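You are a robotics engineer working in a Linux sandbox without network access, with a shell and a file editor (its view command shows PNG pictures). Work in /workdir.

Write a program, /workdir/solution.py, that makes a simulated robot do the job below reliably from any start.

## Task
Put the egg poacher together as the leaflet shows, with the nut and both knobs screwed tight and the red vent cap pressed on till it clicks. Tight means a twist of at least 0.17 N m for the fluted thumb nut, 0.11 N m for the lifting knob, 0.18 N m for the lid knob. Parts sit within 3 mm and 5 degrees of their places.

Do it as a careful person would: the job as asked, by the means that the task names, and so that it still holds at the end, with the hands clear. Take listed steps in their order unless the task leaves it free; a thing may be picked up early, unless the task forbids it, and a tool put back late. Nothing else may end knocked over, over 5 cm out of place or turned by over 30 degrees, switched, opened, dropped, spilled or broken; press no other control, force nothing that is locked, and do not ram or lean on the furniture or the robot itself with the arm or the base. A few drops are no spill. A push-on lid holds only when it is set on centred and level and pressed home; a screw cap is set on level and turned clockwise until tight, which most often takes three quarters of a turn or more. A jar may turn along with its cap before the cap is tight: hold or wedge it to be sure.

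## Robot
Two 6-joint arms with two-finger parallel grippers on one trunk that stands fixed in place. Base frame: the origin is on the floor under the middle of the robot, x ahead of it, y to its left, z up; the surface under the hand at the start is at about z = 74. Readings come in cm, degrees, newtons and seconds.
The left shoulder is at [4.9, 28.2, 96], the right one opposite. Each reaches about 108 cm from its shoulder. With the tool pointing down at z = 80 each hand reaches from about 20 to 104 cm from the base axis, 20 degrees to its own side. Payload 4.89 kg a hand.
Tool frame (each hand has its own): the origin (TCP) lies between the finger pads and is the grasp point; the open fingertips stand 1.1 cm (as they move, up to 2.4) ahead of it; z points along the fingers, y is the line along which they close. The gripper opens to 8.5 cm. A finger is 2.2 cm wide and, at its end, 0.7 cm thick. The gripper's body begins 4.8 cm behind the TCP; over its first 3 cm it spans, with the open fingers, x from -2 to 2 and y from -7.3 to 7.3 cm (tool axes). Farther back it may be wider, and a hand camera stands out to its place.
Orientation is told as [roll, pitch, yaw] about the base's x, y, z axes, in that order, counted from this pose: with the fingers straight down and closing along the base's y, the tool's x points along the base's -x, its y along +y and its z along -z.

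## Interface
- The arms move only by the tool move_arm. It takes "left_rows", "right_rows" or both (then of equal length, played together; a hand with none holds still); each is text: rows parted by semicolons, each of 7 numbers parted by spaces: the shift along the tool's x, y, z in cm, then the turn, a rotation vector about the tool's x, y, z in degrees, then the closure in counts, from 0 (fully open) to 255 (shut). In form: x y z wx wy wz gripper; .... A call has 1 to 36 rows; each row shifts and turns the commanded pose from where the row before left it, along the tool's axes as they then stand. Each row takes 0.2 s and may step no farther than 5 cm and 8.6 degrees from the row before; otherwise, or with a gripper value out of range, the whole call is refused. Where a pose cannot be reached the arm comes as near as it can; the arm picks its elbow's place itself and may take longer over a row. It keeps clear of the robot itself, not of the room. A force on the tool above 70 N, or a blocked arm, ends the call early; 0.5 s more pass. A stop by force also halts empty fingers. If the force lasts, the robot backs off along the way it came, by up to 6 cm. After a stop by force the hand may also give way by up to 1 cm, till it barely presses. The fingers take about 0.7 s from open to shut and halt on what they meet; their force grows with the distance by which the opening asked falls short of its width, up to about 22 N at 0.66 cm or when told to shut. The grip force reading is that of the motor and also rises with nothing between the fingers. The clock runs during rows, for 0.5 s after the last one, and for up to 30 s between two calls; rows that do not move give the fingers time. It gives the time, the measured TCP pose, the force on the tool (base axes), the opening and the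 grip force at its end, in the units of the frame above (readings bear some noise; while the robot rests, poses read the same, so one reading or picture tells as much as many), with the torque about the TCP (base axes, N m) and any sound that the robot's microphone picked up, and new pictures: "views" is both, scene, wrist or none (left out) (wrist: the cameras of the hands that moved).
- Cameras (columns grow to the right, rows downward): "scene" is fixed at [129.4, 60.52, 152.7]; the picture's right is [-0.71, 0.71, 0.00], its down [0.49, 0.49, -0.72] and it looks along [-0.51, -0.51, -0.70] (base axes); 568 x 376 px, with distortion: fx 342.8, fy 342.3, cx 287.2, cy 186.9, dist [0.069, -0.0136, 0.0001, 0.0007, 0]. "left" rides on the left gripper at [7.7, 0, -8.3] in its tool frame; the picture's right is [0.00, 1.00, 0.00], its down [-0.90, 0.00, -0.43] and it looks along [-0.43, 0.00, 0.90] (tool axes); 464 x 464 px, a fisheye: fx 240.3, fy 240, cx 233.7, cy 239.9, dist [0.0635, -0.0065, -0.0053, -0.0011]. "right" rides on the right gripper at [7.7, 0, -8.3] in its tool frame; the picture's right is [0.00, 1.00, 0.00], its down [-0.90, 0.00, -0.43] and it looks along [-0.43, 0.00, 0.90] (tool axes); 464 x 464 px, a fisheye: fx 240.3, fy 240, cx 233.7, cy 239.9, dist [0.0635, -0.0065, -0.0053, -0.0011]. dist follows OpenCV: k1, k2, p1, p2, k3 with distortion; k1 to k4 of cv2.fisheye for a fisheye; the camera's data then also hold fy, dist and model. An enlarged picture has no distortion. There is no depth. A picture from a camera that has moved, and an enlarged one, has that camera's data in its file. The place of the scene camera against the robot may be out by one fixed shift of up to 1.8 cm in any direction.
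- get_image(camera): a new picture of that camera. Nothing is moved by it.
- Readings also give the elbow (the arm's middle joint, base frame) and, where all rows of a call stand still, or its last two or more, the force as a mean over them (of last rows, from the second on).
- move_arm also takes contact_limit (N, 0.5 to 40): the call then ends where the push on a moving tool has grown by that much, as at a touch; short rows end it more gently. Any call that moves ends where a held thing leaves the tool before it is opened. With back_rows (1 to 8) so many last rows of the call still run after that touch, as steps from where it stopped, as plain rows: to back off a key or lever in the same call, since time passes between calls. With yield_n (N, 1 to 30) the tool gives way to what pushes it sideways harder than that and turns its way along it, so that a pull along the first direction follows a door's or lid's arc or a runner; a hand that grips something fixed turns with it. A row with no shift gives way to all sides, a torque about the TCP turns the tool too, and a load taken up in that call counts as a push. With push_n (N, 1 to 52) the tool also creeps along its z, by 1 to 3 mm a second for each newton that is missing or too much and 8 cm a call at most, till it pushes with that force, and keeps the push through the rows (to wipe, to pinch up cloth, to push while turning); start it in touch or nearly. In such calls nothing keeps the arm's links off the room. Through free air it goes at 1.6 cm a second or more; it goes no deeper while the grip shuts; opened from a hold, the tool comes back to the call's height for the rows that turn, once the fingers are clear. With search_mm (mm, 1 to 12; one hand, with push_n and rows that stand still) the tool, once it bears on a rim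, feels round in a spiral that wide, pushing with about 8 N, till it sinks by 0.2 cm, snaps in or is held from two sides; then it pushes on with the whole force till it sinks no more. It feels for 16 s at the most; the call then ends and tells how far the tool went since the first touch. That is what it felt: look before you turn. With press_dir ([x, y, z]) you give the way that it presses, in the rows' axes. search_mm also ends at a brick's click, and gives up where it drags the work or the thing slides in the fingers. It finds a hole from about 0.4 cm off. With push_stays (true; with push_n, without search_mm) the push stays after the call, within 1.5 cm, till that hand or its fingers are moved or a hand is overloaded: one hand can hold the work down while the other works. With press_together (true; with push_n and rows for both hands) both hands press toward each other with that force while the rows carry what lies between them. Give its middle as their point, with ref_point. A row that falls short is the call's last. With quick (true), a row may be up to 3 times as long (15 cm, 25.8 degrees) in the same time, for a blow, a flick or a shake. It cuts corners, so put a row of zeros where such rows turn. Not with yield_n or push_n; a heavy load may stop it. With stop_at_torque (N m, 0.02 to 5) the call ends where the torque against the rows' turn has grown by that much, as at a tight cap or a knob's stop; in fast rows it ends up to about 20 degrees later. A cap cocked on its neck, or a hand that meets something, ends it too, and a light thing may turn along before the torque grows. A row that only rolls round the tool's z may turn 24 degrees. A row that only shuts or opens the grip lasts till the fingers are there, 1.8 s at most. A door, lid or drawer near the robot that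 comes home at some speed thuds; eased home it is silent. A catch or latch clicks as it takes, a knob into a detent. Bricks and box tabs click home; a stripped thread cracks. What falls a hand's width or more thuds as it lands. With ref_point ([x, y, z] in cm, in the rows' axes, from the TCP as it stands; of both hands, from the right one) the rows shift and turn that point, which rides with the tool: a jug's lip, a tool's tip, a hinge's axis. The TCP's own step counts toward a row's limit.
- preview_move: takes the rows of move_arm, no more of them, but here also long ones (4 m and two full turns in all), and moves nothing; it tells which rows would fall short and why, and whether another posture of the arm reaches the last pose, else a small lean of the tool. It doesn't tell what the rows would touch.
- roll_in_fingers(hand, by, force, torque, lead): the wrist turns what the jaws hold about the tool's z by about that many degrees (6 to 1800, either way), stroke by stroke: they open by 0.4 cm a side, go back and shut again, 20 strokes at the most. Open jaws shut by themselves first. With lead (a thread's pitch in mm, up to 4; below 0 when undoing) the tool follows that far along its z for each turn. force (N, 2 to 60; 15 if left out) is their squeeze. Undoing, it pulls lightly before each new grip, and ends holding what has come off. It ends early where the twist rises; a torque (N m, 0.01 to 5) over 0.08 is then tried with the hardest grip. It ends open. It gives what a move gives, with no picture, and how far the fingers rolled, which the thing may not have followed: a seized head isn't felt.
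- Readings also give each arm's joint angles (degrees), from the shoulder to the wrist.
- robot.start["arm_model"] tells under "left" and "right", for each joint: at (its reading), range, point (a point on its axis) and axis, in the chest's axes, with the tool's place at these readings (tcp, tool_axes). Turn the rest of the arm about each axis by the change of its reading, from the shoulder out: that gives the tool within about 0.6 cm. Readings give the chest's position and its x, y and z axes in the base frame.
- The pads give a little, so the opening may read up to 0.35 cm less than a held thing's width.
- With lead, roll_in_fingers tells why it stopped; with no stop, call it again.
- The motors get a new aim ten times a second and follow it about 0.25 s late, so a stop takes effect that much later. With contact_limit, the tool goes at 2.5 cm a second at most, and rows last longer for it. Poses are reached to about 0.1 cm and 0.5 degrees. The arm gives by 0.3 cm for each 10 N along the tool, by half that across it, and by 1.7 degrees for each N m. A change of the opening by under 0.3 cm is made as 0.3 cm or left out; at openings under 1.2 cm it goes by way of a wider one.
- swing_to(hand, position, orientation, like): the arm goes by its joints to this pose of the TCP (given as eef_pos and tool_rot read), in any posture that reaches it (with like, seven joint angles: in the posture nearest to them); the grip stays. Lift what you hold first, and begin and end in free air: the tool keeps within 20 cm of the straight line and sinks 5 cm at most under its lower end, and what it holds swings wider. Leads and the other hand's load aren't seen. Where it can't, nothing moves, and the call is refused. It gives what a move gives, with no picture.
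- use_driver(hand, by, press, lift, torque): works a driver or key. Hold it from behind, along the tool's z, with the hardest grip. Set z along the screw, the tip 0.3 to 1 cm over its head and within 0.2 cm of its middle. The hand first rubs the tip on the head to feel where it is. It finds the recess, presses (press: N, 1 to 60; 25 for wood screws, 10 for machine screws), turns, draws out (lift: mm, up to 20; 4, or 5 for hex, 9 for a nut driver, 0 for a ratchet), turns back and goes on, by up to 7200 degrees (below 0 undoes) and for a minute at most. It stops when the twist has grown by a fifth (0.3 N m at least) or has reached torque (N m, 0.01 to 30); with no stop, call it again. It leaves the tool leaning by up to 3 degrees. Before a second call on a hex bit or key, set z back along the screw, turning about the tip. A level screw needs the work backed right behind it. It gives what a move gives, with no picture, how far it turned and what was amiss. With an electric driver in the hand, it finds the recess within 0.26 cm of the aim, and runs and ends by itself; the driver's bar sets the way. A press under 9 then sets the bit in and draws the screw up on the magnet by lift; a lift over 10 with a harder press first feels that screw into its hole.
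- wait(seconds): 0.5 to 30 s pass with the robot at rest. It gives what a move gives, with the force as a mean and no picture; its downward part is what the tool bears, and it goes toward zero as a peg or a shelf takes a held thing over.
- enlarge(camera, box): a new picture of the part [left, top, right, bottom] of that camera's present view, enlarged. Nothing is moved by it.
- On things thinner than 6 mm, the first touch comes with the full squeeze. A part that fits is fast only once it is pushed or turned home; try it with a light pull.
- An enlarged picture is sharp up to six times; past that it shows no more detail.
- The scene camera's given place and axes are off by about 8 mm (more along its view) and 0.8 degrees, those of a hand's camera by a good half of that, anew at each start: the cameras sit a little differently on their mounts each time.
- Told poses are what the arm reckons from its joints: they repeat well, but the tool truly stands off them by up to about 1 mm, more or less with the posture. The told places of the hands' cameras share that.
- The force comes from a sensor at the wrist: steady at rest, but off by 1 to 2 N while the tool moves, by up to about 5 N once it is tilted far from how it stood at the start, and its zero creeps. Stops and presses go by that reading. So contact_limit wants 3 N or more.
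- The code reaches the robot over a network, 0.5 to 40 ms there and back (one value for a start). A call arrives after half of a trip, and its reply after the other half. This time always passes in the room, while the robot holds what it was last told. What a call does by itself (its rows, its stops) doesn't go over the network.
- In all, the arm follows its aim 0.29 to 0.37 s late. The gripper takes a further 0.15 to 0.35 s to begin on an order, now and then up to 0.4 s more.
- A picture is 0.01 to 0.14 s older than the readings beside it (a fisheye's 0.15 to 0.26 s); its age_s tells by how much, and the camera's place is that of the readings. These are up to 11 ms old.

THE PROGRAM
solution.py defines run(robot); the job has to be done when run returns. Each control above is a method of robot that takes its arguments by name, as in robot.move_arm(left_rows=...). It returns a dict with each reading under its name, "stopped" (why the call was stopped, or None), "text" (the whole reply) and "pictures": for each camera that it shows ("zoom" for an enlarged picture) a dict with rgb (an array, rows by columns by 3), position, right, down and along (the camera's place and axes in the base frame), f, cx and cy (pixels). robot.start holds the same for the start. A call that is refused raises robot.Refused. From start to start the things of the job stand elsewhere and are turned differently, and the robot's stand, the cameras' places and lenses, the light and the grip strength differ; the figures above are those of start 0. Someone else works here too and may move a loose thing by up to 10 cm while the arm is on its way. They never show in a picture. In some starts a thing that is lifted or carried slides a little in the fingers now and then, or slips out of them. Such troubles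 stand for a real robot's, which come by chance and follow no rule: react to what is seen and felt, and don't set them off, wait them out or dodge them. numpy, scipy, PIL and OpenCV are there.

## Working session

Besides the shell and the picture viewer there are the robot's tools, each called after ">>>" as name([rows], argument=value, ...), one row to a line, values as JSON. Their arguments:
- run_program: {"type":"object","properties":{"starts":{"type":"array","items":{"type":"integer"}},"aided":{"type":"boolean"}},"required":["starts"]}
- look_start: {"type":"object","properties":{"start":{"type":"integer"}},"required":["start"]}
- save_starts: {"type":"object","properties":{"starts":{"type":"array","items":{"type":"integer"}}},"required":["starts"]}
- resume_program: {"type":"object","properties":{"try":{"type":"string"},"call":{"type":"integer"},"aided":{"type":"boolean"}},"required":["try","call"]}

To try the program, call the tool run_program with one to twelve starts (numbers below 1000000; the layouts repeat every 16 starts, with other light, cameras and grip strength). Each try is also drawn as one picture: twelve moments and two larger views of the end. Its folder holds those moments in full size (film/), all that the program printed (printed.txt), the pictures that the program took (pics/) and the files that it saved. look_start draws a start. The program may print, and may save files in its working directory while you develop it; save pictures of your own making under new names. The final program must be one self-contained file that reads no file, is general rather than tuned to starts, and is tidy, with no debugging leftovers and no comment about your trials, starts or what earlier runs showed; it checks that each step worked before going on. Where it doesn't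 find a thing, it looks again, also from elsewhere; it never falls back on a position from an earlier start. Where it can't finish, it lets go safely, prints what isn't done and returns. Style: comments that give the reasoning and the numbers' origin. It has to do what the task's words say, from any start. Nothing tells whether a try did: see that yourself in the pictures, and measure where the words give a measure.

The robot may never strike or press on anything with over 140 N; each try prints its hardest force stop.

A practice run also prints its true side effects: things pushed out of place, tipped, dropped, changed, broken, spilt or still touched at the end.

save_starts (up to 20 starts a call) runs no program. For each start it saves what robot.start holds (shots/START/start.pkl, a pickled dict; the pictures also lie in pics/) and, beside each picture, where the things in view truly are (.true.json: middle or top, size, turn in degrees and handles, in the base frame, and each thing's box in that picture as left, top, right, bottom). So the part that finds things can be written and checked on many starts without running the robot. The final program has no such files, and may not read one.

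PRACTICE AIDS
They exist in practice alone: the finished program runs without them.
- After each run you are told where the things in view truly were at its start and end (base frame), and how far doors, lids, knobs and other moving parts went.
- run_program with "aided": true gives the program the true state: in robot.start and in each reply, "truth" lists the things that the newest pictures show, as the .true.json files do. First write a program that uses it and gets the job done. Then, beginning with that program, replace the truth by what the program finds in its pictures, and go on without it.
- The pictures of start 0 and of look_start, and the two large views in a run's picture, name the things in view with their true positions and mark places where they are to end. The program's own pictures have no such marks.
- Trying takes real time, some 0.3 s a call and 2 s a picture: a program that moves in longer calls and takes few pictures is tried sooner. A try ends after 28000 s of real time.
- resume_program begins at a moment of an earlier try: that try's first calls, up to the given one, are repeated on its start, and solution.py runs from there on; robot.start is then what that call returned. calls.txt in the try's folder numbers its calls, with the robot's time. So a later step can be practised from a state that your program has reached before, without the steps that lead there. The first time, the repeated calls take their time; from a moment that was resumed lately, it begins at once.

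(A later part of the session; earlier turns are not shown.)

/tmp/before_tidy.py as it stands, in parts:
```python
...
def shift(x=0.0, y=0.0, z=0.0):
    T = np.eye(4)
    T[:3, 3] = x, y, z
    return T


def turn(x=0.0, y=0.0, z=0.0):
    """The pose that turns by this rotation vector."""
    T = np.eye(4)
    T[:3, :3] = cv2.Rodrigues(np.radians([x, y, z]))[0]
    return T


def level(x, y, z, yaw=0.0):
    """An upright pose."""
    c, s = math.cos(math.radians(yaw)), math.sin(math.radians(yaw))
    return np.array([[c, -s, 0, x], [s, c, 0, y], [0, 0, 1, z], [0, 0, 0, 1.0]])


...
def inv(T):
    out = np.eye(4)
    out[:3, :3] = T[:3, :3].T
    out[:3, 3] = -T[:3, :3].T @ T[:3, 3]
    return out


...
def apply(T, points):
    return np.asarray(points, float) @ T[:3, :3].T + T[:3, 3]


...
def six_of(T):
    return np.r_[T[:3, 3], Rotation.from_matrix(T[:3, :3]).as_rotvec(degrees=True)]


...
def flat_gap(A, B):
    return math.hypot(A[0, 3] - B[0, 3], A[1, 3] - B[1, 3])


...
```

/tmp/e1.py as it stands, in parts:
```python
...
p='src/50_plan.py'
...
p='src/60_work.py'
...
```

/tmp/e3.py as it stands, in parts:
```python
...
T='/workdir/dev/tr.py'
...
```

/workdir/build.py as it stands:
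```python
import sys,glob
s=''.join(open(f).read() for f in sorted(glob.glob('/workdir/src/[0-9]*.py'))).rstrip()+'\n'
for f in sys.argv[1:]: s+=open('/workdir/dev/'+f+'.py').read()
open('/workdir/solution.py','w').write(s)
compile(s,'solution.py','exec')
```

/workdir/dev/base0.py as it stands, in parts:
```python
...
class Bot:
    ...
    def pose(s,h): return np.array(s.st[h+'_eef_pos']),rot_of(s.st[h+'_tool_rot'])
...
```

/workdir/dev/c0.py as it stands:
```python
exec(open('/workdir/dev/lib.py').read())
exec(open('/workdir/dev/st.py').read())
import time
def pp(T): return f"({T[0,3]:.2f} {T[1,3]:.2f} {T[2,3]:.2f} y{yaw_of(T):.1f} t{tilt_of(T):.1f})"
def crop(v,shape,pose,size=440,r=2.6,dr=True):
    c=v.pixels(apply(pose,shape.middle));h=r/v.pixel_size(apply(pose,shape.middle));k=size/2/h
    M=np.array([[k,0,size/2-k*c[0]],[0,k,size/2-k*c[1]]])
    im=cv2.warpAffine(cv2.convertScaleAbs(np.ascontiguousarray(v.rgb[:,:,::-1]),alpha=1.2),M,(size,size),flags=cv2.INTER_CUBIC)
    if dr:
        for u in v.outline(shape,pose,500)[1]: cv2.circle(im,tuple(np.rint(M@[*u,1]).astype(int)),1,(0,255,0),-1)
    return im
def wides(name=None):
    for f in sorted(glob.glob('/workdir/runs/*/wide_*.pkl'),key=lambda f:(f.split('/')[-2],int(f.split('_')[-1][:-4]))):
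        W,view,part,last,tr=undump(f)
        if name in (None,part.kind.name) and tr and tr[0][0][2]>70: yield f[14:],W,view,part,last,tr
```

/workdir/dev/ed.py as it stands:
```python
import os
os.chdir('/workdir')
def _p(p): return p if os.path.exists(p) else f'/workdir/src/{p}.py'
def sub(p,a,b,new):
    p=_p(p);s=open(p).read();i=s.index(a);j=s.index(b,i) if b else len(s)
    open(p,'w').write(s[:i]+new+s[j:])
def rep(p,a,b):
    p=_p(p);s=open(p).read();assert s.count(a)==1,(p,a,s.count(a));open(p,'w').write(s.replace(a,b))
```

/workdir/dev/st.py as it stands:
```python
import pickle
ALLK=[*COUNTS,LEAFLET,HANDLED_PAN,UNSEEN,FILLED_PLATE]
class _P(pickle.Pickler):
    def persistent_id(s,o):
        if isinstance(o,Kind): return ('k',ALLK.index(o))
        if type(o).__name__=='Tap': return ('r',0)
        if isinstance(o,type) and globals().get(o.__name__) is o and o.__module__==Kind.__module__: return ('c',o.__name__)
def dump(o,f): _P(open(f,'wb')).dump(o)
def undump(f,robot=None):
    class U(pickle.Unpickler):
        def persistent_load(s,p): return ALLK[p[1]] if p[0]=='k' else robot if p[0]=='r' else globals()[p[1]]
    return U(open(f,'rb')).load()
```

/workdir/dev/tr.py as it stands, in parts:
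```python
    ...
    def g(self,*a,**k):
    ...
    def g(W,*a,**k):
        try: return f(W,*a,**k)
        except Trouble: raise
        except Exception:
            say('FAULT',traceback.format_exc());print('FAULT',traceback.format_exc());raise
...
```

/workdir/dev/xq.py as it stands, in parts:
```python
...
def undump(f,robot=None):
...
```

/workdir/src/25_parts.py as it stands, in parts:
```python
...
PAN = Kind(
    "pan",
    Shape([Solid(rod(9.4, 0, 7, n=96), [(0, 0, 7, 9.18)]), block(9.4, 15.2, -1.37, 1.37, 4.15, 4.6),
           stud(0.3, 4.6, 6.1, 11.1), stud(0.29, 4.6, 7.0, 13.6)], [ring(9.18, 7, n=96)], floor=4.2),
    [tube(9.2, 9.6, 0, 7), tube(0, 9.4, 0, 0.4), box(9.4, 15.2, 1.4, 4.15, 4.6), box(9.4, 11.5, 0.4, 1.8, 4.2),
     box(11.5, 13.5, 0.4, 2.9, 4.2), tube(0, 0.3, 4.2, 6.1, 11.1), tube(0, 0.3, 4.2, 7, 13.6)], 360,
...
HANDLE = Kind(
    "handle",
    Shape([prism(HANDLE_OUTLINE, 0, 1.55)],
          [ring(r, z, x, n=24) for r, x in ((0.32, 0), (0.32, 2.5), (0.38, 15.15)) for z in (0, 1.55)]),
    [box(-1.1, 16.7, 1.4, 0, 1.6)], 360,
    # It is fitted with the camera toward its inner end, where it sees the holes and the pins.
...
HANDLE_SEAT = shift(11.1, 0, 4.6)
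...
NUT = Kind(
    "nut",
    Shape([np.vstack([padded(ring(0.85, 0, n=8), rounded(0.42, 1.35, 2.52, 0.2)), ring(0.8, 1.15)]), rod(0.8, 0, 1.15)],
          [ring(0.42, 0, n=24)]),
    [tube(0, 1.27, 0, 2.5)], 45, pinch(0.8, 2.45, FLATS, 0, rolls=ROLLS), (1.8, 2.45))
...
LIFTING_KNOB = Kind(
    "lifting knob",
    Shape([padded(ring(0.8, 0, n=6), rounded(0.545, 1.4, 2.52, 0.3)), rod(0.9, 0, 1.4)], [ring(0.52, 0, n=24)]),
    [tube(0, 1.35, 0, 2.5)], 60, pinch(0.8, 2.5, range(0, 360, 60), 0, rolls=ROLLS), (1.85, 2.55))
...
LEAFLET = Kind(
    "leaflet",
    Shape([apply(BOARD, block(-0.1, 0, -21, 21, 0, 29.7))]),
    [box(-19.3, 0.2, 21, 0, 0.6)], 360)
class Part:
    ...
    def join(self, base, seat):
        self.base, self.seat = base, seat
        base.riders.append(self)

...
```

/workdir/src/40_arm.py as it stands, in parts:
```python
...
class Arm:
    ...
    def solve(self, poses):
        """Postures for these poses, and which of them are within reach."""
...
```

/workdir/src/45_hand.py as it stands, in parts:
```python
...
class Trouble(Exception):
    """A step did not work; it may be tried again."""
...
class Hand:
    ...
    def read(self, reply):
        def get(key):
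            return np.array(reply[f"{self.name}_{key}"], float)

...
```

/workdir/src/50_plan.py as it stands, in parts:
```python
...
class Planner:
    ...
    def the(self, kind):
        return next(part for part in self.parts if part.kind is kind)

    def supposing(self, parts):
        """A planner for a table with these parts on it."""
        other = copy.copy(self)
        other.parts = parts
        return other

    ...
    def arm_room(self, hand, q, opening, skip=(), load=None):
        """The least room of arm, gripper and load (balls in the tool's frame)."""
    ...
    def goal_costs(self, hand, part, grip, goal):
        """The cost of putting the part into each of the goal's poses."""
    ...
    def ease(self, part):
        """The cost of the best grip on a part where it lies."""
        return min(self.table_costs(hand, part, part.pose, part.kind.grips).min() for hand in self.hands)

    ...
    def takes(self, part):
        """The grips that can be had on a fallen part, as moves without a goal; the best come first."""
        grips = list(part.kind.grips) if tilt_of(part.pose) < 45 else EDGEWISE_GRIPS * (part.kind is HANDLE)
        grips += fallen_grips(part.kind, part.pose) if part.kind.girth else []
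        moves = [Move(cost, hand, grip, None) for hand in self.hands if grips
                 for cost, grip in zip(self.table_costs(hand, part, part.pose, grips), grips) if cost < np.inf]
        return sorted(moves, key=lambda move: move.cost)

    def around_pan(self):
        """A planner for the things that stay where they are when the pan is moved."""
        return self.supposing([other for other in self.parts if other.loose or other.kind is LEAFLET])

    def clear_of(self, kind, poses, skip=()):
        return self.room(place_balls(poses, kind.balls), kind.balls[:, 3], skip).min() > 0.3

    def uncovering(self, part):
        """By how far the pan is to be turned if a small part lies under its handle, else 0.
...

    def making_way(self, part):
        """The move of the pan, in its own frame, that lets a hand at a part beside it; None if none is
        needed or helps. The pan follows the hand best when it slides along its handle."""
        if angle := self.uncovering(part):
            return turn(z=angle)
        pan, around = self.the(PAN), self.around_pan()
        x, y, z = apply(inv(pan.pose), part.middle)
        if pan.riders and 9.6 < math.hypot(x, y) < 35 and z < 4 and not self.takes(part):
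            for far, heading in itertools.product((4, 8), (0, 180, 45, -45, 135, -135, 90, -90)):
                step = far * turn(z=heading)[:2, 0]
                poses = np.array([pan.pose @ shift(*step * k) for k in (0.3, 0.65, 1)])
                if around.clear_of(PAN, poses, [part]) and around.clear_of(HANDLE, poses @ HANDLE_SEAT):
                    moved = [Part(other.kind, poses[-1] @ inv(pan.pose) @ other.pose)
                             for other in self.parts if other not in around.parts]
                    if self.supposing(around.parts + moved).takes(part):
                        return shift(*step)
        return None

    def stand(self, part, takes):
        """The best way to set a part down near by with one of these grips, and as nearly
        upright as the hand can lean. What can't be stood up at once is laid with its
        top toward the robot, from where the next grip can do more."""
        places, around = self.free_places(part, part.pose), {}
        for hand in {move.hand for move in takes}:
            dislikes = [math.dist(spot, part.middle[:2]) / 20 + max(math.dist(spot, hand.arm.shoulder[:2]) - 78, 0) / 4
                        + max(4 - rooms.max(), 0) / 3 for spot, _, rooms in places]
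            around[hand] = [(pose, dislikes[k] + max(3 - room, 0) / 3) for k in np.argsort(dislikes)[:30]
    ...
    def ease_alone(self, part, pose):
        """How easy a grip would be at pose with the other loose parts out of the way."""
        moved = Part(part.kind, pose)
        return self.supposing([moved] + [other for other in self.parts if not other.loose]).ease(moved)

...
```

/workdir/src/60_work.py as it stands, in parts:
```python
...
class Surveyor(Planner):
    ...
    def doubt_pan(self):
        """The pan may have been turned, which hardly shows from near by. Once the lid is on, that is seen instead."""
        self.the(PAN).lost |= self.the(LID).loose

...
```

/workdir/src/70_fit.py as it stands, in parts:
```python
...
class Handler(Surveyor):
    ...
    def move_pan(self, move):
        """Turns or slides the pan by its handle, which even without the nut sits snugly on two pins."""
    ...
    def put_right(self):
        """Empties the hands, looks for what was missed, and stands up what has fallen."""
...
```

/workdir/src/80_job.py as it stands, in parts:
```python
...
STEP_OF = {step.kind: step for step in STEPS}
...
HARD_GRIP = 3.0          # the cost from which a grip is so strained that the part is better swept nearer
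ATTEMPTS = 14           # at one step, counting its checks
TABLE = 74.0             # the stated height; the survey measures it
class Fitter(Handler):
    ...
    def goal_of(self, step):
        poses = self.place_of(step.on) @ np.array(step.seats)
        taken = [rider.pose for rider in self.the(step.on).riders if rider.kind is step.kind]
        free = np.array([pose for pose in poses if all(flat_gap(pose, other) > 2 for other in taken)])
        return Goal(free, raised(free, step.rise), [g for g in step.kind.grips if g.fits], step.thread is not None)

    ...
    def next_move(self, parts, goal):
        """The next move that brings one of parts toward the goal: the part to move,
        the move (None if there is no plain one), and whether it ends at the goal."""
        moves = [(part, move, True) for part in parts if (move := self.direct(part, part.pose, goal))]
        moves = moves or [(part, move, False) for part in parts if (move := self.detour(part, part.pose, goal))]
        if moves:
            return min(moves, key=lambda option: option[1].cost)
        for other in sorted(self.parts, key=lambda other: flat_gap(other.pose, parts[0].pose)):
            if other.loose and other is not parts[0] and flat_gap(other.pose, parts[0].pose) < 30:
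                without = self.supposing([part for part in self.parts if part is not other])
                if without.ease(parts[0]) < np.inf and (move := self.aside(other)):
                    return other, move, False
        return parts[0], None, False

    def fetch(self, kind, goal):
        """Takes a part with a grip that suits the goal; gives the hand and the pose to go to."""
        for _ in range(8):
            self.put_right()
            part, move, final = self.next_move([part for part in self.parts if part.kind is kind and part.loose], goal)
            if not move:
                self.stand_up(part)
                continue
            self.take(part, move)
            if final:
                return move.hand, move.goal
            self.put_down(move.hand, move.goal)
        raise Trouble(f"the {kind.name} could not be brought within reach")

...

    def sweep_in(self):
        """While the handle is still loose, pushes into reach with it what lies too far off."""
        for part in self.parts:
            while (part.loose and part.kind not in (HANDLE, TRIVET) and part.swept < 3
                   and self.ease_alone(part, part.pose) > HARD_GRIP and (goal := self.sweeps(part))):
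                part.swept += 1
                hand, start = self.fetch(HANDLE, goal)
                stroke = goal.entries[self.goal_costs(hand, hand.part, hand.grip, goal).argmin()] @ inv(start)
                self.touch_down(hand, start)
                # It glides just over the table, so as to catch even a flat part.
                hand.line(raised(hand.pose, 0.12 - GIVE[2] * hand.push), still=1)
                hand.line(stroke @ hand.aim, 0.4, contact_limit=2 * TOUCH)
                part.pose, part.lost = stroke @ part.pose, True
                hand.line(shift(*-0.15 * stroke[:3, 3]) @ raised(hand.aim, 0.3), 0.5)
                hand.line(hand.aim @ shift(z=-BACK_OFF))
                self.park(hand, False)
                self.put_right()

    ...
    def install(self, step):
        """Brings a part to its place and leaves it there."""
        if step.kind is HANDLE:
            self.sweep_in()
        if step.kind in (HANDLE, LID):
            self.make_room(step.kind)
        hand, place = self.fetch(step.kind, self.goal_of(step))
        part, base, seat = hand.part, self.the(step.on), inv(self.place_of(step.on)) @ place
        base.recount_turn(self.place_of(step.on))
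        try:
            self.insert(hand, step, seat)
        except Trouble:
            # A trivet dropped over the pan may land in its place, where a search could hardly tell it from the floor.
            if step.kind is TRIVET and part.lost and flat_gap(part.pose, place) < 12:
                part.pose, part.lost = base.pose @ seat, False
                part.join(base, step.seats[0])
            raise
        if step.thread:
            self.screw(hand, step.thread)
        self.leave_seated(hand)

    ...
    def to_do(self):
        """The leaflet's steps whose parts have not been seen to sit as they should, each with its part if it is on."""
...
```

```bash
cd /workdir; cat > dev/h4.py <<'EOF'
import glob,re,math
n=0;moved={}
for d in sorted(glob.glob('/workdir/runs/0*_start*')):
    try: L=open(d+'/log.txt').read()
    except: continue
    if 'SURVEY' not in L: continue
    n+=1
    P=re.findall(r'see \w+ pan \(([-\d.]+) ([-\d.]+) [-\d.]+ y([-\d.]+) t[\d.]+\) moved .* share ([\d.]+)',L)
    P=[tuple(map(float,p)) for p in P if float(p[3])>0.55]
    if len(P)>2:
        a,b=P[1],P[-1]
        if math.dist(a[:2],b[:2])>1.5: print(d[14:],a[:3],b[:3],round(math.dist(a[:2],b[:2]),1))
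    for m in re.findall(r'TROUBLE in (\w+) : the (.*) is not where it was',L): moved[m]=moved.get(m,0)+1
print(n,sorted(moved.items(),key=lambda x:-x[1]))
EOF
python3 dev/h4.py; cat dev/lay.py | head -30
```

```text
026_start40 (56.2, 15.31, 86.8) (54.99, 14.35, 83.4) 1.5
068_start160 (79.95, -2.73, 95.2) (88.63, -4.85, 96.7) 8.9
137 [(('take', 'vent cap'), 22), (('take', 'cup'), 15), (('take', 'nut'), 10), (('insert', 'pan'), 9), (('take', 'lid knob'), 9), (('take', 'trivet'), 7), (('take', 'handle'), 6), (('insert', 'lid'), 4), (('take', 'plate'), 3), (('take', 'lid'), 2), (('take', 'finger guard'), 1), (('take', 'lifting knob'), 1), (('insert', 'plate'), 1)]
from tp import *
ims=[]
for s in range(16):
    im=np.full((300,440,3),255,np.uint8)
    def px(p): return (int(220-p[1]*2.7),int(300-(p[0]-15)*2.7))
    for t in truth(s):
        k=KIND[t['name']];T=true_pose(t)
        for so in k.shape.solids:
            h=cv2.convexHull(np.array([px(p) for p in apply(T,so.corners)]))
            col={CUP:(0,180,255),CAP:(0,0,255),LIFTING_KNOB:(255,0,0),LEAFLET:(0,160,0),HANDLE:(0,0,0),LID_KNOB:(0,0,0),GUARD:(60,60,60),NUT:(200,0,200)}.get(k,(150,150,150))
            cv2.polylines(im,[h],True,col,1,cv2.LINE_AA)
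    for y in(42,-42): cv2.circle(im,px((6,y)),int(92*2.7),(220,220,220),1)
    cv2.putText(im,str(s),(5,20),0,0.7,(0,0,0),2);cv2.rectangle(im,(0,0),(439,299),(0,0,0),1)
    ims.append(im)
mont(ims,4,'/workdir/pics/lay16.png')
```

```bash
cd /workdir; cat > dev/h5.py <<'EOF'
exec(open('/workdir/dev/c0.py').read())
def seat_cost(W,step):
    goal=W.goal_of(step);part=[p for p in W.parts if p.kind is step.kind and p.loose][0]
    return min(W.goal_costs(h,part,g,goal).min()+g.cost for h in W.hands for g in goal.grips)
for d in sorted(glob.glob('/workdir/runs/067_start*'))[:12]+sorted(glob.glob('/workdir/runs/068_start*'))[:4]+['/workdir/runs/068_start160']:
    seen={};t=time.time()
    for f in sorted(glob.glob(d+'/state_*.pkl'),key=lambda f:int(f.split('_')[-1][:-4])):
        W=undump(f);td=W.to_do()
        if td and td[0][1] is None and len(td) not in seen and not any(p.lost for p in W.parts):
            seen[len(td)]=seat_cost(W,td[0][0])
    print(d[14:],int(d.split('start')[1])%16,pp(W.the(PAN).pose),' '.join(f'{v:.1f}' for v in seen.values()),f'{time.time()-t:.0f}s',flush=True)
EOF
timeout 550 python3 dev/h5.py
```

```text
067_start140 12 (73.99 -5.13 74.00 y89.7 t0.0) 0.3 0.3 0.0 0.0 0.1 1.7 1.7 1.9 1.9 0.0 0.1 0.1 0.2 19s
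067_start141 13 (64.81 -4.08 73.98 y85.8 t0.0) 0.3 0.3 0.0 0.0 0.1 1.7 1.7 1.9 1.9 0.0 0.1 0.1 0.1 21s
067_start142 14 (67.15 -7.24 73.96 y91.2 t0.0) 0.3 0.3 0.0 0.0 0.1 1.7 1.7 1.9 1.9 0.0 0.1 0.1 0.1 20s
067_start143 15 (78.88 -5.02 73.92 y89.5 t0.0) 0.4 0.3 0.0 0.0 0.1 1.7 1.8 1.8 1.9 0.0 0.1 0.1 0.1 18s
067_start144 0 (79.93 -2.72 73.97 y94.7 t0.0) 0.4 0.3 0.0 0.0 0.1 1.8 1.8 1.9 1.9 0.0 0.1 0.1 0.3 18s
067_start145 1 (69.02 0.11 74.00 y89.0 t0.0) 0.3 0.3 0.0 0.0 0.1 1.7 1.7 1.9 1.9 0.0 0.1 0.1 0.1 21s
067_start146 2 (83.93 -9.90 73.94 y89.6 t0.0) 0.4 0.3 0.0 0.0 0.1 1.8 1.9 2.0 2.3 0.0 0.1 0.1 0.3 13s
067_start147 3 (73.88 -5.10 73.85 y89.6 t0.0) 0.3 0.3 0.0 0.0 0.1 1.7 1.7 1.7 1.7 0.0 0.1 0.1 0.1 20s
067_start148 4 (68.90 5.11 73.94 y89.6 t0.0) 0.3 0.3 0.0 0.0 0.1 1.7 1.7 1.9 1.9 0.0 0.1 0.1 0.1 21s
067_start149 5 (78.90 -0.04 73.98 y90.8 t0.0) 0.4 0.3 0.0 0.0 0.1 1.8 1.8 1.9 1.9 0.0 0.1 0.1 0.3 19s
067_start150 6 (76.55 -9.78 73.97 y94.0 t0.0) 0.3 0.3 0.0 0.0 0.1 1.7 1.8 1.9 1.9 0.0 0.1 0.1 0.1 19s
067_start151 7 (83.94 9.88 73.96 y89.2 t0.0) 0.4 0.3 0.0 0.0 0.1 1.8 1.9 1.9 2.0 0.0 0.0 0.1 0.3 13s
068_start152 8 (56.06 15.14 73.97 y85.9 t0.0) 0.3 0.2 0.0 0.0 0.1 1.7 1.7 1.9 1.9 0.0 0.0 0.1 0.1 20s
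068_start153 9 (84.18 9.99 73.90 y89.6 t0.0) 0.4 0.3 0.0 0.0 0.1 1.8 1.9 2.0 2.0 0.0 0.1 0.1 0.3 13s
068_start154 10 (75.12 -0.74 73.97 y86.3 t0.0) 0.4 0.3 0.0 0.0 0.1 1.7 1.7 1.9 1.9 0.0 0.1 0.1 0.1 20s
068_start155 11 (75.46 -6.13 74.00 y-6.0 t0.0) 0.6 3.1 0.0 0.0 0.1 1.7 1.8 1.8 1.9 0.0 0.1 0.1 0.2 20s
068_start160 0 (88.63 -4.85 73.99 y96.7 t0.0) 0.4 0.3 0.3 0.3 3.9 3s
```

```bash
cd /workdir; cat > dev/h6.py <<'EOF'
exec(open('/workdir/dev/c0.py').read())
def seat_cost(W,step):
    goal=W.goal_of(step);part=[p for p in W.parts if p.kind is step.kind and p.loose][0]
    return min(W.goal_costs(h,part,g,goal).min()+g.cost for h in W.hands for g in goal.grips)
for d in sorted(glob.glob('/workdir/runs/0[3-6]*_start*')):
    if int(d.split('start')[1])%16!=11: continue
    for f in sorted(glob.glob(d+'/state_*.pkl'),key=lambda f:int(f.split('_')[-1][:-4])):
        try:
            W=undump(f);td=W.to_do()
            if td and td[0][1] is None and td[0][0].kind is NUT:
                g=W.goal_of(td[0][0]);part=W.the(NUT)
                c,h,k,j=min((W.goal_costs(h,part,gr,g).min(),i,k,W.goal_costs(h,part,gr,g).argmin()) for i,h in enumerate(W.hands) for k,gr in enumerate(g.grips))
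                H=W.hands[h];T=g.entries[j]@g.grips[k].hold;q,ok=H.arm.solve(T[None])
                print(d[14:],pp(W.the(PAN).pose),round(seat_cost(W,td[0][0]),2),H.name,np.degrees(q[0]).round(0),W.arm_room(H,q,4.0,[part]).round(2),'leant' in open(d+'/log.txt').read());break
        except Exception as e: print(d,e);break
EOF
timeout 550 python3 dev/h6.py
```

```text
044_start91 (75.86 -6.50 73.97 y-4.9 t0.0) 1.79 right [14. 70. 19. -0.  0.  4.] [0.69] False
047_start107 (75.87 -6.46 73.96 y-5.0 t0.0) 2.62 right [14. 70. 18. -0.  0.  4.] [0.52] False
064_start123 (75.93 -6.46 73.99 y-4.9 t0.0) 3.42 right [14. 71. 18. -0.  0.  4.] [0.35] False
066_start139 (75.78 -6.58 73.90 y-4.6 t0.0) 1.2 right [14. 70. 20. -0.  0.  4.] [0.88] False
068_start155 (75.87 -6.56 74.00 y-4.5 t0.0) 3.11 right [14. 70. 18. -0.  0.  4.] [0.41] False
```

```bash
cd /workdir; cat > /tmp/p3.py <<'EOF'
exec(open('/workdir/dev/ed.py').read())
s=open('/workdir/src/50_plan.py').read()
a=s.index('    def making_way(self, part):');b=s.index('    def stand(self, part, takes):')
s=s[:a]+'''    def best_slide(self, cost, skip=()):
        """The slide of the pan, in its own frame, after which cost() is least; None if none helps.
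        The pan can be moved once its handle is on, and follows the hand best along that."""
        pan, around = self.the(PAN), self.around_pan()
        home, best = pan.pose, (cost() - 0.5, None)
        for far, heading in itertools.product((4, 8) if pan.riders else (), range(0, 360, 45)):
            way = far * turn(z=heading)[:2, 0]
            poses = np.array([home @ shift(*way * k) for k in (0.3, 0.65, 1)])
            if around.clear_of(PAN, poses, skip) and around.clear_of(HANDLE, poses @ HANDLE_SEAT):
                pan.move(poses[-1])
                best = min(best, (cost() + (far + abs(way[1])) / 8, shift(*way)), key=lambda option: option[0])
        pan.move(home)
        return best[1]

    def making_way(self, part):
        """The move of the pan, in its own frame, that lets a hand at a part beside it; None if none is needed."""
        if angle := self.uncovering(part):
            return turn(z=angle)
        x, y, z = apply(inv(self.the(PAN).pose), part.middle)
        if 9.6 < math.hypot(x, y) < 35 and z < 4 and not self.takes(part):
            return self.best_slide(lambda: min((move.cost for move in self.takes(part)), default=np.inf), [part])
        return None

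'''+s[b:]
open('/workdir/src/50_plan.py','w').write(s)
rep('80_job','''        for other in sorted(self.parts, key=lambda other: flat_gap(other.pose, parts[0].pose)):
''','''        ease = self.ease(parts[0])
        for other in sorted(self.parts, key=lambda other: flat_gap(other.pose, parts[0].pose)):
''')
rep('80_job','''without.ease(parts[0]) < np.inf and''','''without.ease(parts[0]) < ease - 0.3 and''')
rep('80_job','''    def fetch(self, kind, goal):
        """Takes a part with a grip that suits the goal; gives the hand and the pose to go to."""
        for _ in range(8):
            self.put_right()
            part, move, final = self.next_move([part for part in self.parts if part.kind is kind and part.loose], goal)
''','''    def fetch(self, kind, goal=None):
        """Takes a part with a grip that suits the goal, or else its seat; gives the hand and the pose to go to."""
        for _ in range(8):
            self.put_right()
            parts = [part for part in self.parts if part.kind is kind and part.loose]
            part, move, final = self.next_move(parts, goal or self.goal_of(STEP_OF[kind]))
''')
rep('80_job','''    def sweep_in(self):
''','''    def seat_cost(self, step):
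        goal = self.goal_of(step)
        return min(self.goal_costs(hand, None, grip, goal).min() + grip.cost
                   for hand in self.hands for grip in goal.grips)

    def bring_within_reach(self, step):
        """Slides the pan if it stands so that an arm would all but touch the leaflet, or not reach the seat."""
        if self.seat_cost(step) > HARD_SEAT and (slide := self.best_slide(lambda: self.seat_cost(step))) is not None:
            self.move_pan(slide)
        if self.seat_cost(step) == np.inf:
            self.doubt_pan()
            raise Trouble(f"the place of the {step.kind.name} is out of reach")

    def sweep_in(self):
''')
rep('80_job','''        hand, place = self.fetch(step.kind, self.goal_of(step))
''','''        self.bring_within_reach(step)
        hand, place = self.fetch(step.kind)
''')
rep('80_job','''ATTEMPTS = 14           # at one step''','''HARD_SEAT = 3.5          # and that of a seat at which the arm is nearly straight, with under 0.3 cm of room
ATTEMPTS = 14            # at one step''')
EOF
python3 /tmp/p3.py; cat > dev/h2.py <<'EOF'
exec(open('/workdir/dev/c0.py').read())
W=undump('/workdir/runs/068_start160/state_384.pkl')
k=W.the(LIFTING_KNOB)
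t=time.time();print(six_of(W.making_way(k)),time.time()-t)
st=STEP_OF[LIFTING_KNOB]
t=time.time();print(W.seat_cost(st),six_of(W.best_slide(lambda:W.seat_cost(st))),time.time()-t)
for f in sorted(glob.glob('/workdir/runs/064_start123/state_*.pkl'),key=lambda f:int(f.split('_')[-1][:-4])):
    W=undump(f);td=W.to_do()
    if td[0][1] is None and td[0][0].kind is NUT: break
st=STEP_OF[NUT]
t=time.time();print(f,W.seat_cost(st),six_of(W.best_slide(lambda:W.seat_cost(st))),time.time()-t)
EOF
python3 dev/h2.py; cat dev/x2.py dev/xb.py
```

```text
[-2.82842712  2.82842712  0.          0.          0.          0.        ] 8.228128910064697
3.9019211301661008 [2.82842712 2.82842712 0.         0.         0.         0.        ] 1.1201868057250977
/workdir/runs/064_start123/state_132.pkl 3.4208221254246167 [-4.0000000e+00  4.8985872e-16  0.0000000e+00  0.0000000e+00
  0.0000000e+00  0.0000000e+00] 1.9551949501037598

STEPS[2:]=[]
ATTEMPTS=3
```

```bash
cd /workdir; printf '\nSTEPS[5:]=[]\nATTEMPTS=3\n' > dev/y5.py; printf '\nSTEPS[2:]=[]\nATTEMPTS=3\nHARD_SEAT=3\n_as=Fitter.assemble\ndef _a2(W):\n    _as(W);W.move_pan(shift(-4))\nFitter.assemble=_a2\n' > dev/y2.py; python3 build.py hook st tr y5; cat dev/resume.txt
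```

```text
068_start160/state_384.pkl
```

>>> resume_program(try="068_start160", call=384)

```text
start 160: the program ran to its end; ended at 1199 s after 148 calls; force stops 0; side effects: none; picture: runs/071_start160/film.png
truly, at the start (base frame, cm): poacher pan middle [79.6, 0.1, 77.5], turned 95.0 degrees; pan handle middle [99.6, 29.5, 74.8], turned 104.0 degrees; three-armed trivet middle [54.4, 38.7, 76.9], turned -8.0 degrees; cup plate middle [54.9, -39.3, 74.9], turned -82.0 degrees; poaching cup middle [63.6, -4.1, 76.4], turned -2.0 degrees; poaching cup middle [82.0, 24.0, 76.4], turned -59.0 degrees; poaching cup middle [75.7, 37.6, 76.4], turned 1.0 degrees; poaching cup middle [91.2, 49.1, 76.4], turned -158.0 degrees; poacher lid middle [97.4, -27.1, 77.4], turned -101.0 degrees; finger guard middle [68.6, -19.4, 74.6], turned -118.0 degrees; fluted thumb nut middle [73.6, 17.3, 75.2], turned 156.0 degrees; lifting knob middle [100.4, 10.5, 75.2], turned -27.0 degrees; lid knob middle [81.4, -26.5, 75.5], turned -168.0 degrees; vent cap middle [71.9, 24.3, 74.8], turned 58.0 degrees; leaflet middle [49.1, -1.0, 87.3], turned 90.0 degrees
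truly, at the end (base frame, cm): poacher pan middle [86.2, 0.7, 77.5], turned 101.0 degrees; pan handle middle [83.0, 16.4, 79.4], turned 102.0 degrees; three-armed trivet middle [87.4, -0.2, 77.4], turned -18.0 degrees; cup plate middle [86.8, -2.1, 78.6], turned -79.0 degrees; poaching cup middle [63.6, -4.1, 76.4], turned -2.0 degrees; poaching cup middle [75.4, 9.0, 76.4], turned -58.0 degrees; poaching cup middle [75.7, 37.6, 76.4], turned 1.0 degrees; poaching cup middle [91.2, 49.1, 76.4], turned -158.0 degrees; poacher lid middle [97.4, -27.1, 77.4], turned -101.0 degrees; finger guard middle [68.6, -19.4, 74.6], turned -118.0 degrees; fluted thumb nut middle [84.1, 11.3, 81.4], turned 145.0 degrees; lifting knob middle [86.8, -2.1, 80.8], turned 47.0 degrees; lid knob middle [81.4, -26.5, 75.5], turned -168.0 degrees; vent cap middle [71.9, 24.3, 74.8], turned 58.0 degrees
assembled
```

```bash
cd /workdir; grep "MOVE PAN\|pan now\|TAKE\|TROUBLE\|TIGHT \|INSPECT" runs/071_start160/log.txt | cut -c1-170; python3 build.py hook st tr y2; echo 064_start123/state_132.pkl > dev/resume.txt
```

```text
MOVE PAN [2.83 2.83 0.00 0.00 0.00 0.00] from (88.63 -4.85 73.99 y96.7 t0.0)
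pan now (86.43 -2.23 73.99 y99.6 t0.0) (41s)
MOVE PAN [-2.83 2.83 0.00 0.00 0.00 0.00] from (86.43 -2.23 73.99 y99.6 t0.0)
pan now (84.87 -5.25 73.99 y102.5 t0.0) (38s)
TAKE lifting knob (95.07 5.21 73.99 y-0.4 t0.0) left lean 36 cost 0.7 width 2.55 fits False
MOVE PAN [2.83 -2.83 0.00 0.00 0.00 0.00] from (84.87 -5.25 73.99 y102.5 t0.0)
pan now (86.85 -2.04 73.99 y101.7 t0.0) (40s)
TAKE lifting knob (69.50 17.91 73.99 y31.4 t0.0) right lean 0 cost 0.0 width 2.5 fits True
TIGHT True (4s)
INSPECT lifting knob [-0.01 0.12 0.00 0.00 0.00 34.93] -> (array([-0.13876868,  0.17735054]), -2.201377092031862) (5s)
INSPECT lifting knob [-0.00 0.12 0.00 0.00 0.00 34.80] -> None (5s)
```

>>> resume_program(try="064_start123", call=132)

```text
start 123: the program ran to its end; ended at 486 s after 142 calls; force stops 0; side effects: none; picture: runs/072_start123/film.png
truly, at the start (base frame, cm): poacher pan middle [78.6, -6.8, 77.5], turned -5.0 degrees; pan handle middle [79.4, 20.7, 74.8], turned 9.0 degrees; three-armed trivet middle [47.8, 28.3, 76.9], turned 89.0 degrees; cup plate middle [47.6, -39.6, 74.9], turned -14.0 degrees; poaching cup middle [58.1, 2.0, 76.4], turned 171.0 degrees; poaching cup middle [60.1, 13.2, 76.4], turned -179.0 degrees; poaching cup middle [87.1, 12.4, 76.4], turned 173.0 degrees; poaching cup middle [62.3, 41.9, 76.4], turned -96.0 degrees; poacher lid middle [79.5, -34.5, 77.4], turned -18.0 degrees; finger guard middle [60.7, -23.3, 74.6], turned 72.0 degrees; fluted thumb nut middle [71.5, 8.4, 75.2], turned -37.0 degrees; lifting knob middle [66.4, 32.6, 75.2], turned -143.0 degrees; lid knob middle [73.6, -52.8, 75.5], turned -146.0 degrees; vent cap middle [60.1, -15.4, 74.8], turned -73.0 degrees; leaflet middle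 [40.6, -5.3, 87.3], turned 91.0 degrees
truly, at the end (base frame, cm): poacher pan middle [70.9, -6.4, 77.5], turned -4.0 degrees; pan handle middle [86.9, -7.6, 79.4], turned -4.0 degrees; three-armed trivet middle [47.8, 28.3, 76.9], turned 89.0 degrees; cup plate middle [47.6, -39.6, 74.9], turned -14.0 degrees; poaching cup middle [58.1, 2.0, 76.4], turned 171.0 degrees; poaching cup middle [60.1, 13.2, 76.4], turned -179.0 degrees; poaching cup middle [87.1, 12.4, 76.4], turned 173.0 degrees; poaching cup middle [62.3, 41.9, 76.4], turned -96.0 degrees; poacher lid middle [79.5, -34.5, 77.4], turned -18.0 degrees; finger guard middle [60.7, -23.3, 74.6], turned 72.0 degrees; fluted thumb nut middle [81.7, -7.2, 81.4], turned -103.0 degrees; lifting knob middle [66.4, 32.6, 75.2], turned -143.0 degrees; lid knob middle [73.6, -52.8, 75.5], turned -146.0 degrees; vent cap middle [60.1, -15.4, 74.8], turned -73.0 degrees; churn paddle middle [55.0, 79.0, 75.5], turned 115.0 degrees
assembled
```

```bash
cd /workdir; python3 - <<'EOF'
exec(open('/workdir/dev/ed.py').read())
rep('80_job','HARD_SEAT = 3.5          # and that of a seat at which the arm is nearly straight, with under 0.3 cm of room','HARD_SEAT = 2.8          # and that of a seat at which the arm is nearly straight, with under 0.5 cm of room')
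EOF
printf '\nSTEPS[9:]=[]\nATTEMPTS=3\n' > dev/y9.py; python3 build.py hook st tr y9; echo 068_start162/state_469.pkl > dev/resume.txt
```

```text
(no output)
```

>>> resume_program(try="068_start162", call=469)

```text
start 162: the program ran to its end; ended at 957 s after 32 calls; force stops 0; side effects: none; picture: runs/073_start162/film.png
truly, at the start (base frame, cm): poacher pan middle [84.0, -7.2, 77.5], turned 90.0 degrees; pan handle middle [93.3, 18.4, 74.8], turned 81.0 degrees; three-armed trivet middle [59.8, 34.4, 76.9], turned 36.0 degrees; cup plate middle [59.8, -49.6, 74.9], turned 2.0 degrees; poaching cup middle [71.8, 3.7, 76.4], turned 169.0 degrees; poaching cup middle [107.1, 12.6, 76.4], turned 153.0 degrees; poaching cup middle [80.5, 23.6, 76.4], turned -163.0 degrees; poaching cup middle [85.8, 45.6, 76.4], turned 56.0 degrees; poacher lid middle [94.7, -38.0, 77.4], turned -104.0 degrees; finger guard middle [71.8, -30.0, 74.6], turned 153.0 degrees; fluted thumb nut middle [79.7, 12.6, 75.2], turned -29.0 degrees; lifting knob middle [68.6, 15.5, 75.2], turned -127.0 degrees; lid knob middle [78.4, -42.4, 75.5], turned 12.0 degrees; vent cap middle [97.0, -7.1, 74.8], turned 41.0 degrees; leaflet middle [54.8, -3.1, 87.3], turned 91.0 degrees
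truly, at the end (base frame, cm): poacher pan middle [84.0, -7.2, 77.5], turned 89.0 degrees; pan handle middle [84.1, 8.9, 79.4], turned 90.0 degrees; three-armed trivet middle [85.0, -8.3, 77.4], turned -29.0 degrees; cup plate middle [84.0, -10.0, 78.6], turned 0.0 degrees; poaching cup middle [87.7, -13.7, 77.8], turned -45.0 degrees; poaching cup middle [113.5, 17.8, 76.4], turned 150.0 degrees; poaching cup middle [80.4, -6.3, 77.8], turned 136.0 degrees; poaching cup middle [87.6, -6.4, 77.8], turned 45.0 degrees; poacher lid middle [94.7, -38.0, 77.4], turned -104.0 degrees; finger guard middle [71.8, -30.0, 74.6], turned 153.0 degrees; fluted thumb nut middle [84.1, 3.6, 81.4], turned -39.0 degrees; lifting knob middle [84.0, -10.0, 80.8], turned -146.0 degrees; lid knob middle [78.4, -42.4, 75.5], turned 12.0 degrees; vent cap middle [97.0, -7.1, 74.8], turned 41.0 degrees
Trying again, since no way was found to move the cup.
Trying again, since no way was found to move the cup.
Trying again, since no way was found to move the cup.
Stopped the cup could not be fitted
```

```bash
cd /workdir; grep -v "^  #\|^    ev" runs/073_start162/log.txt | cut -c1-170 | head -40; ls runs/073_start162/*.pkl
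```

```text
FIND cup
CLUES  (0s)
CLUES [113.4  17.7  76.3]2.5:0.60 [ 92.4 -15.3  76.3]2.5:0.26 [ 91.1 -10.2  81.6]2.5:0.26 (0s)
hint (113.55 17.86 74.03 y-14.2 t0.2) 1.38 (1s)
hint (93.34 -13.97 75.83 y-5.8 t62.5) 0.48 (1s)
hint (90.27 -12.14 79.59 y-17.1 t61.7) 0.58 (1s)
EXAMINE (113.55 17.86 74.03 y-14.2 t0.2)
see examine cup (113.63 17.83 73.90 y149.9 t0.0) moved [0.05 0.00 0.00 0.00 0.00 160.96] share 0.93
EXAMINED 0.9607692781462993 (113.63 17.83 73.90 y149.9 t0.0) fallen False (18s)
FOUND (113.63 17.83 73.90 y149.9 t0.0) (26s)
STEP 8 cup call 482 t 902.2
TROUBLE in stand : no way was found to move the cup
FIND cup
CLUES [112.5  17.8  76.3]2.5:0.60 (0s)
hint (113.60 17.83 73.95 y5.5 t0.3) 1.35 (1s)
EXAMINE (113.60 17.83 73.95 y5.5 t0.3)
see examine cup (113.62 17.86 73.90 y149.7 t0.0) moved [0.03 -0.01 0.00 0.00 0.00 130.30] share 0.81
EXAMINED 0.9554440726494712 (113.62 17.86 73.90 y149.7 t0.0) fallen False (15s)
FOUND (113.62 17.86 73.90 y149.7 t0.0) (24s)
STEP 8 cup call 491 t 921.6
TROUBLE in stand : no way was found to move the cup
FIND cup
CLUES [112.4  17.8  76.3]2.5:0.60 (0s)
hint (113.62 17.81 73.94 y5.5 t0.4) 1.36 (1s)
EXAMINE (113.62 17.81 73.94 y5.5 t0.4)
see examine cup (113.62 17.83 73.90 y149.6 t0.0) moved [0.02 -0.01 0.00 0.00 0.00 136.31] share 0.96
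EXAMINED 0.968833936958837 (113.62 17.83 73.90 y149.6 t0.0) fallen False (15s)
FOUND (113.62 17.83 73.90 y149.6 t0.0) (24s)
STEP 8 cup call 500 t 939.7
TROUBLE in stand : no way was found to move the cup
CLEAR
runs/073_start162/state_469.pkl
runs/073_start162/state_482.pkl
runs/073_start162/state_491.pkl
```

```bash
cd /workdir; cat > dev/h7.py <<'EOF'
exec(open('/workdir/dev/c0.py').read())
import sys
rng=np.random.default_rng(1)
ds=sorted(glob.glob('/workdir/runs/067_start*'))[:12]+sorted(glob.glob('/workdir/runs/068_start*'))[:4]
tot=bad=0
for d in ds[int(sys.argv[1])::2]:
    for f in sorted(glob.glob(d+'/state_*.pkl'),key=lambda f:int(f.split('_')[-1][:-4])):
        W=undump(f);td=W.to_do()
        if td[0][1] is None and td[0][0].kind is NUT: break
    out=[]
    for p in W.parts:
        if not p.loose: continue
        far=min(math.dist(p.pose[:2,3],h.arm.shoulder[:2]) for h in W.hands)
        n=0
        if far>88:
            for a in range(0,360,30):
                P=shift(*level(0,0,0,a)[:2,0]*rng.uniform(6,10))@p.pose
                if min(math.dist(P[:2,3],h.arm.shoulder[:2]) for h in W.hands)<92: continue
                if W.supposing([W.the(LEAFLET)]).ease_alone(p,P)==np.inf: n+=1
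            out.append(f'{p.kind.name} {far:.0f}:{n}')
        tot+=12;bad+=n
    print(int(d.split('start')[1])%16,out,flush=True)
print(bad,tot)
EOF
(timeout 500 python3 dev/h7.py 0 > /tmp/h7a.txt &  timeout 500 python3 dev/h7.py 1 > /tmp/h7b.txt; wait); cat /tmp/h7a.txt /tmp/h7b.txt
```

```text
12 ['vent cap 95:4']
14 []
0 ['lifting knob 95:4', 'lid 93:0']
2 ['cup 105:5', 'lid 89:0', 'vent cap 97:2']
4 ['vent cap 92:0', 'nut 88:0']
6 ['vent cap 92:1', 'cup 89:0']
8 []
10 ['cup 98:4', 'finger guard 94:2', 'lifting knob 89:0']
22 1152
13 []
15 ['cup 93:0', 'cup 99:4', 'nut 93:0']
1 []
3 ['cup 96:0', 'vent cap 92:2', 'lifting knob 88:0']
5 ['nut 95:0', 'cup 95:3']
7 ['lid knob 89:0', 'lid 92:0', 'cup 102:5', 'lifting knob 97:5', 'cup 97:1']
9 ['lifting knob 93:1', 'cup 92:2']
11 []
23 1152
```

```bash
cd /workdir; python3 build.py hook st tr
```

```text
(no output)
```

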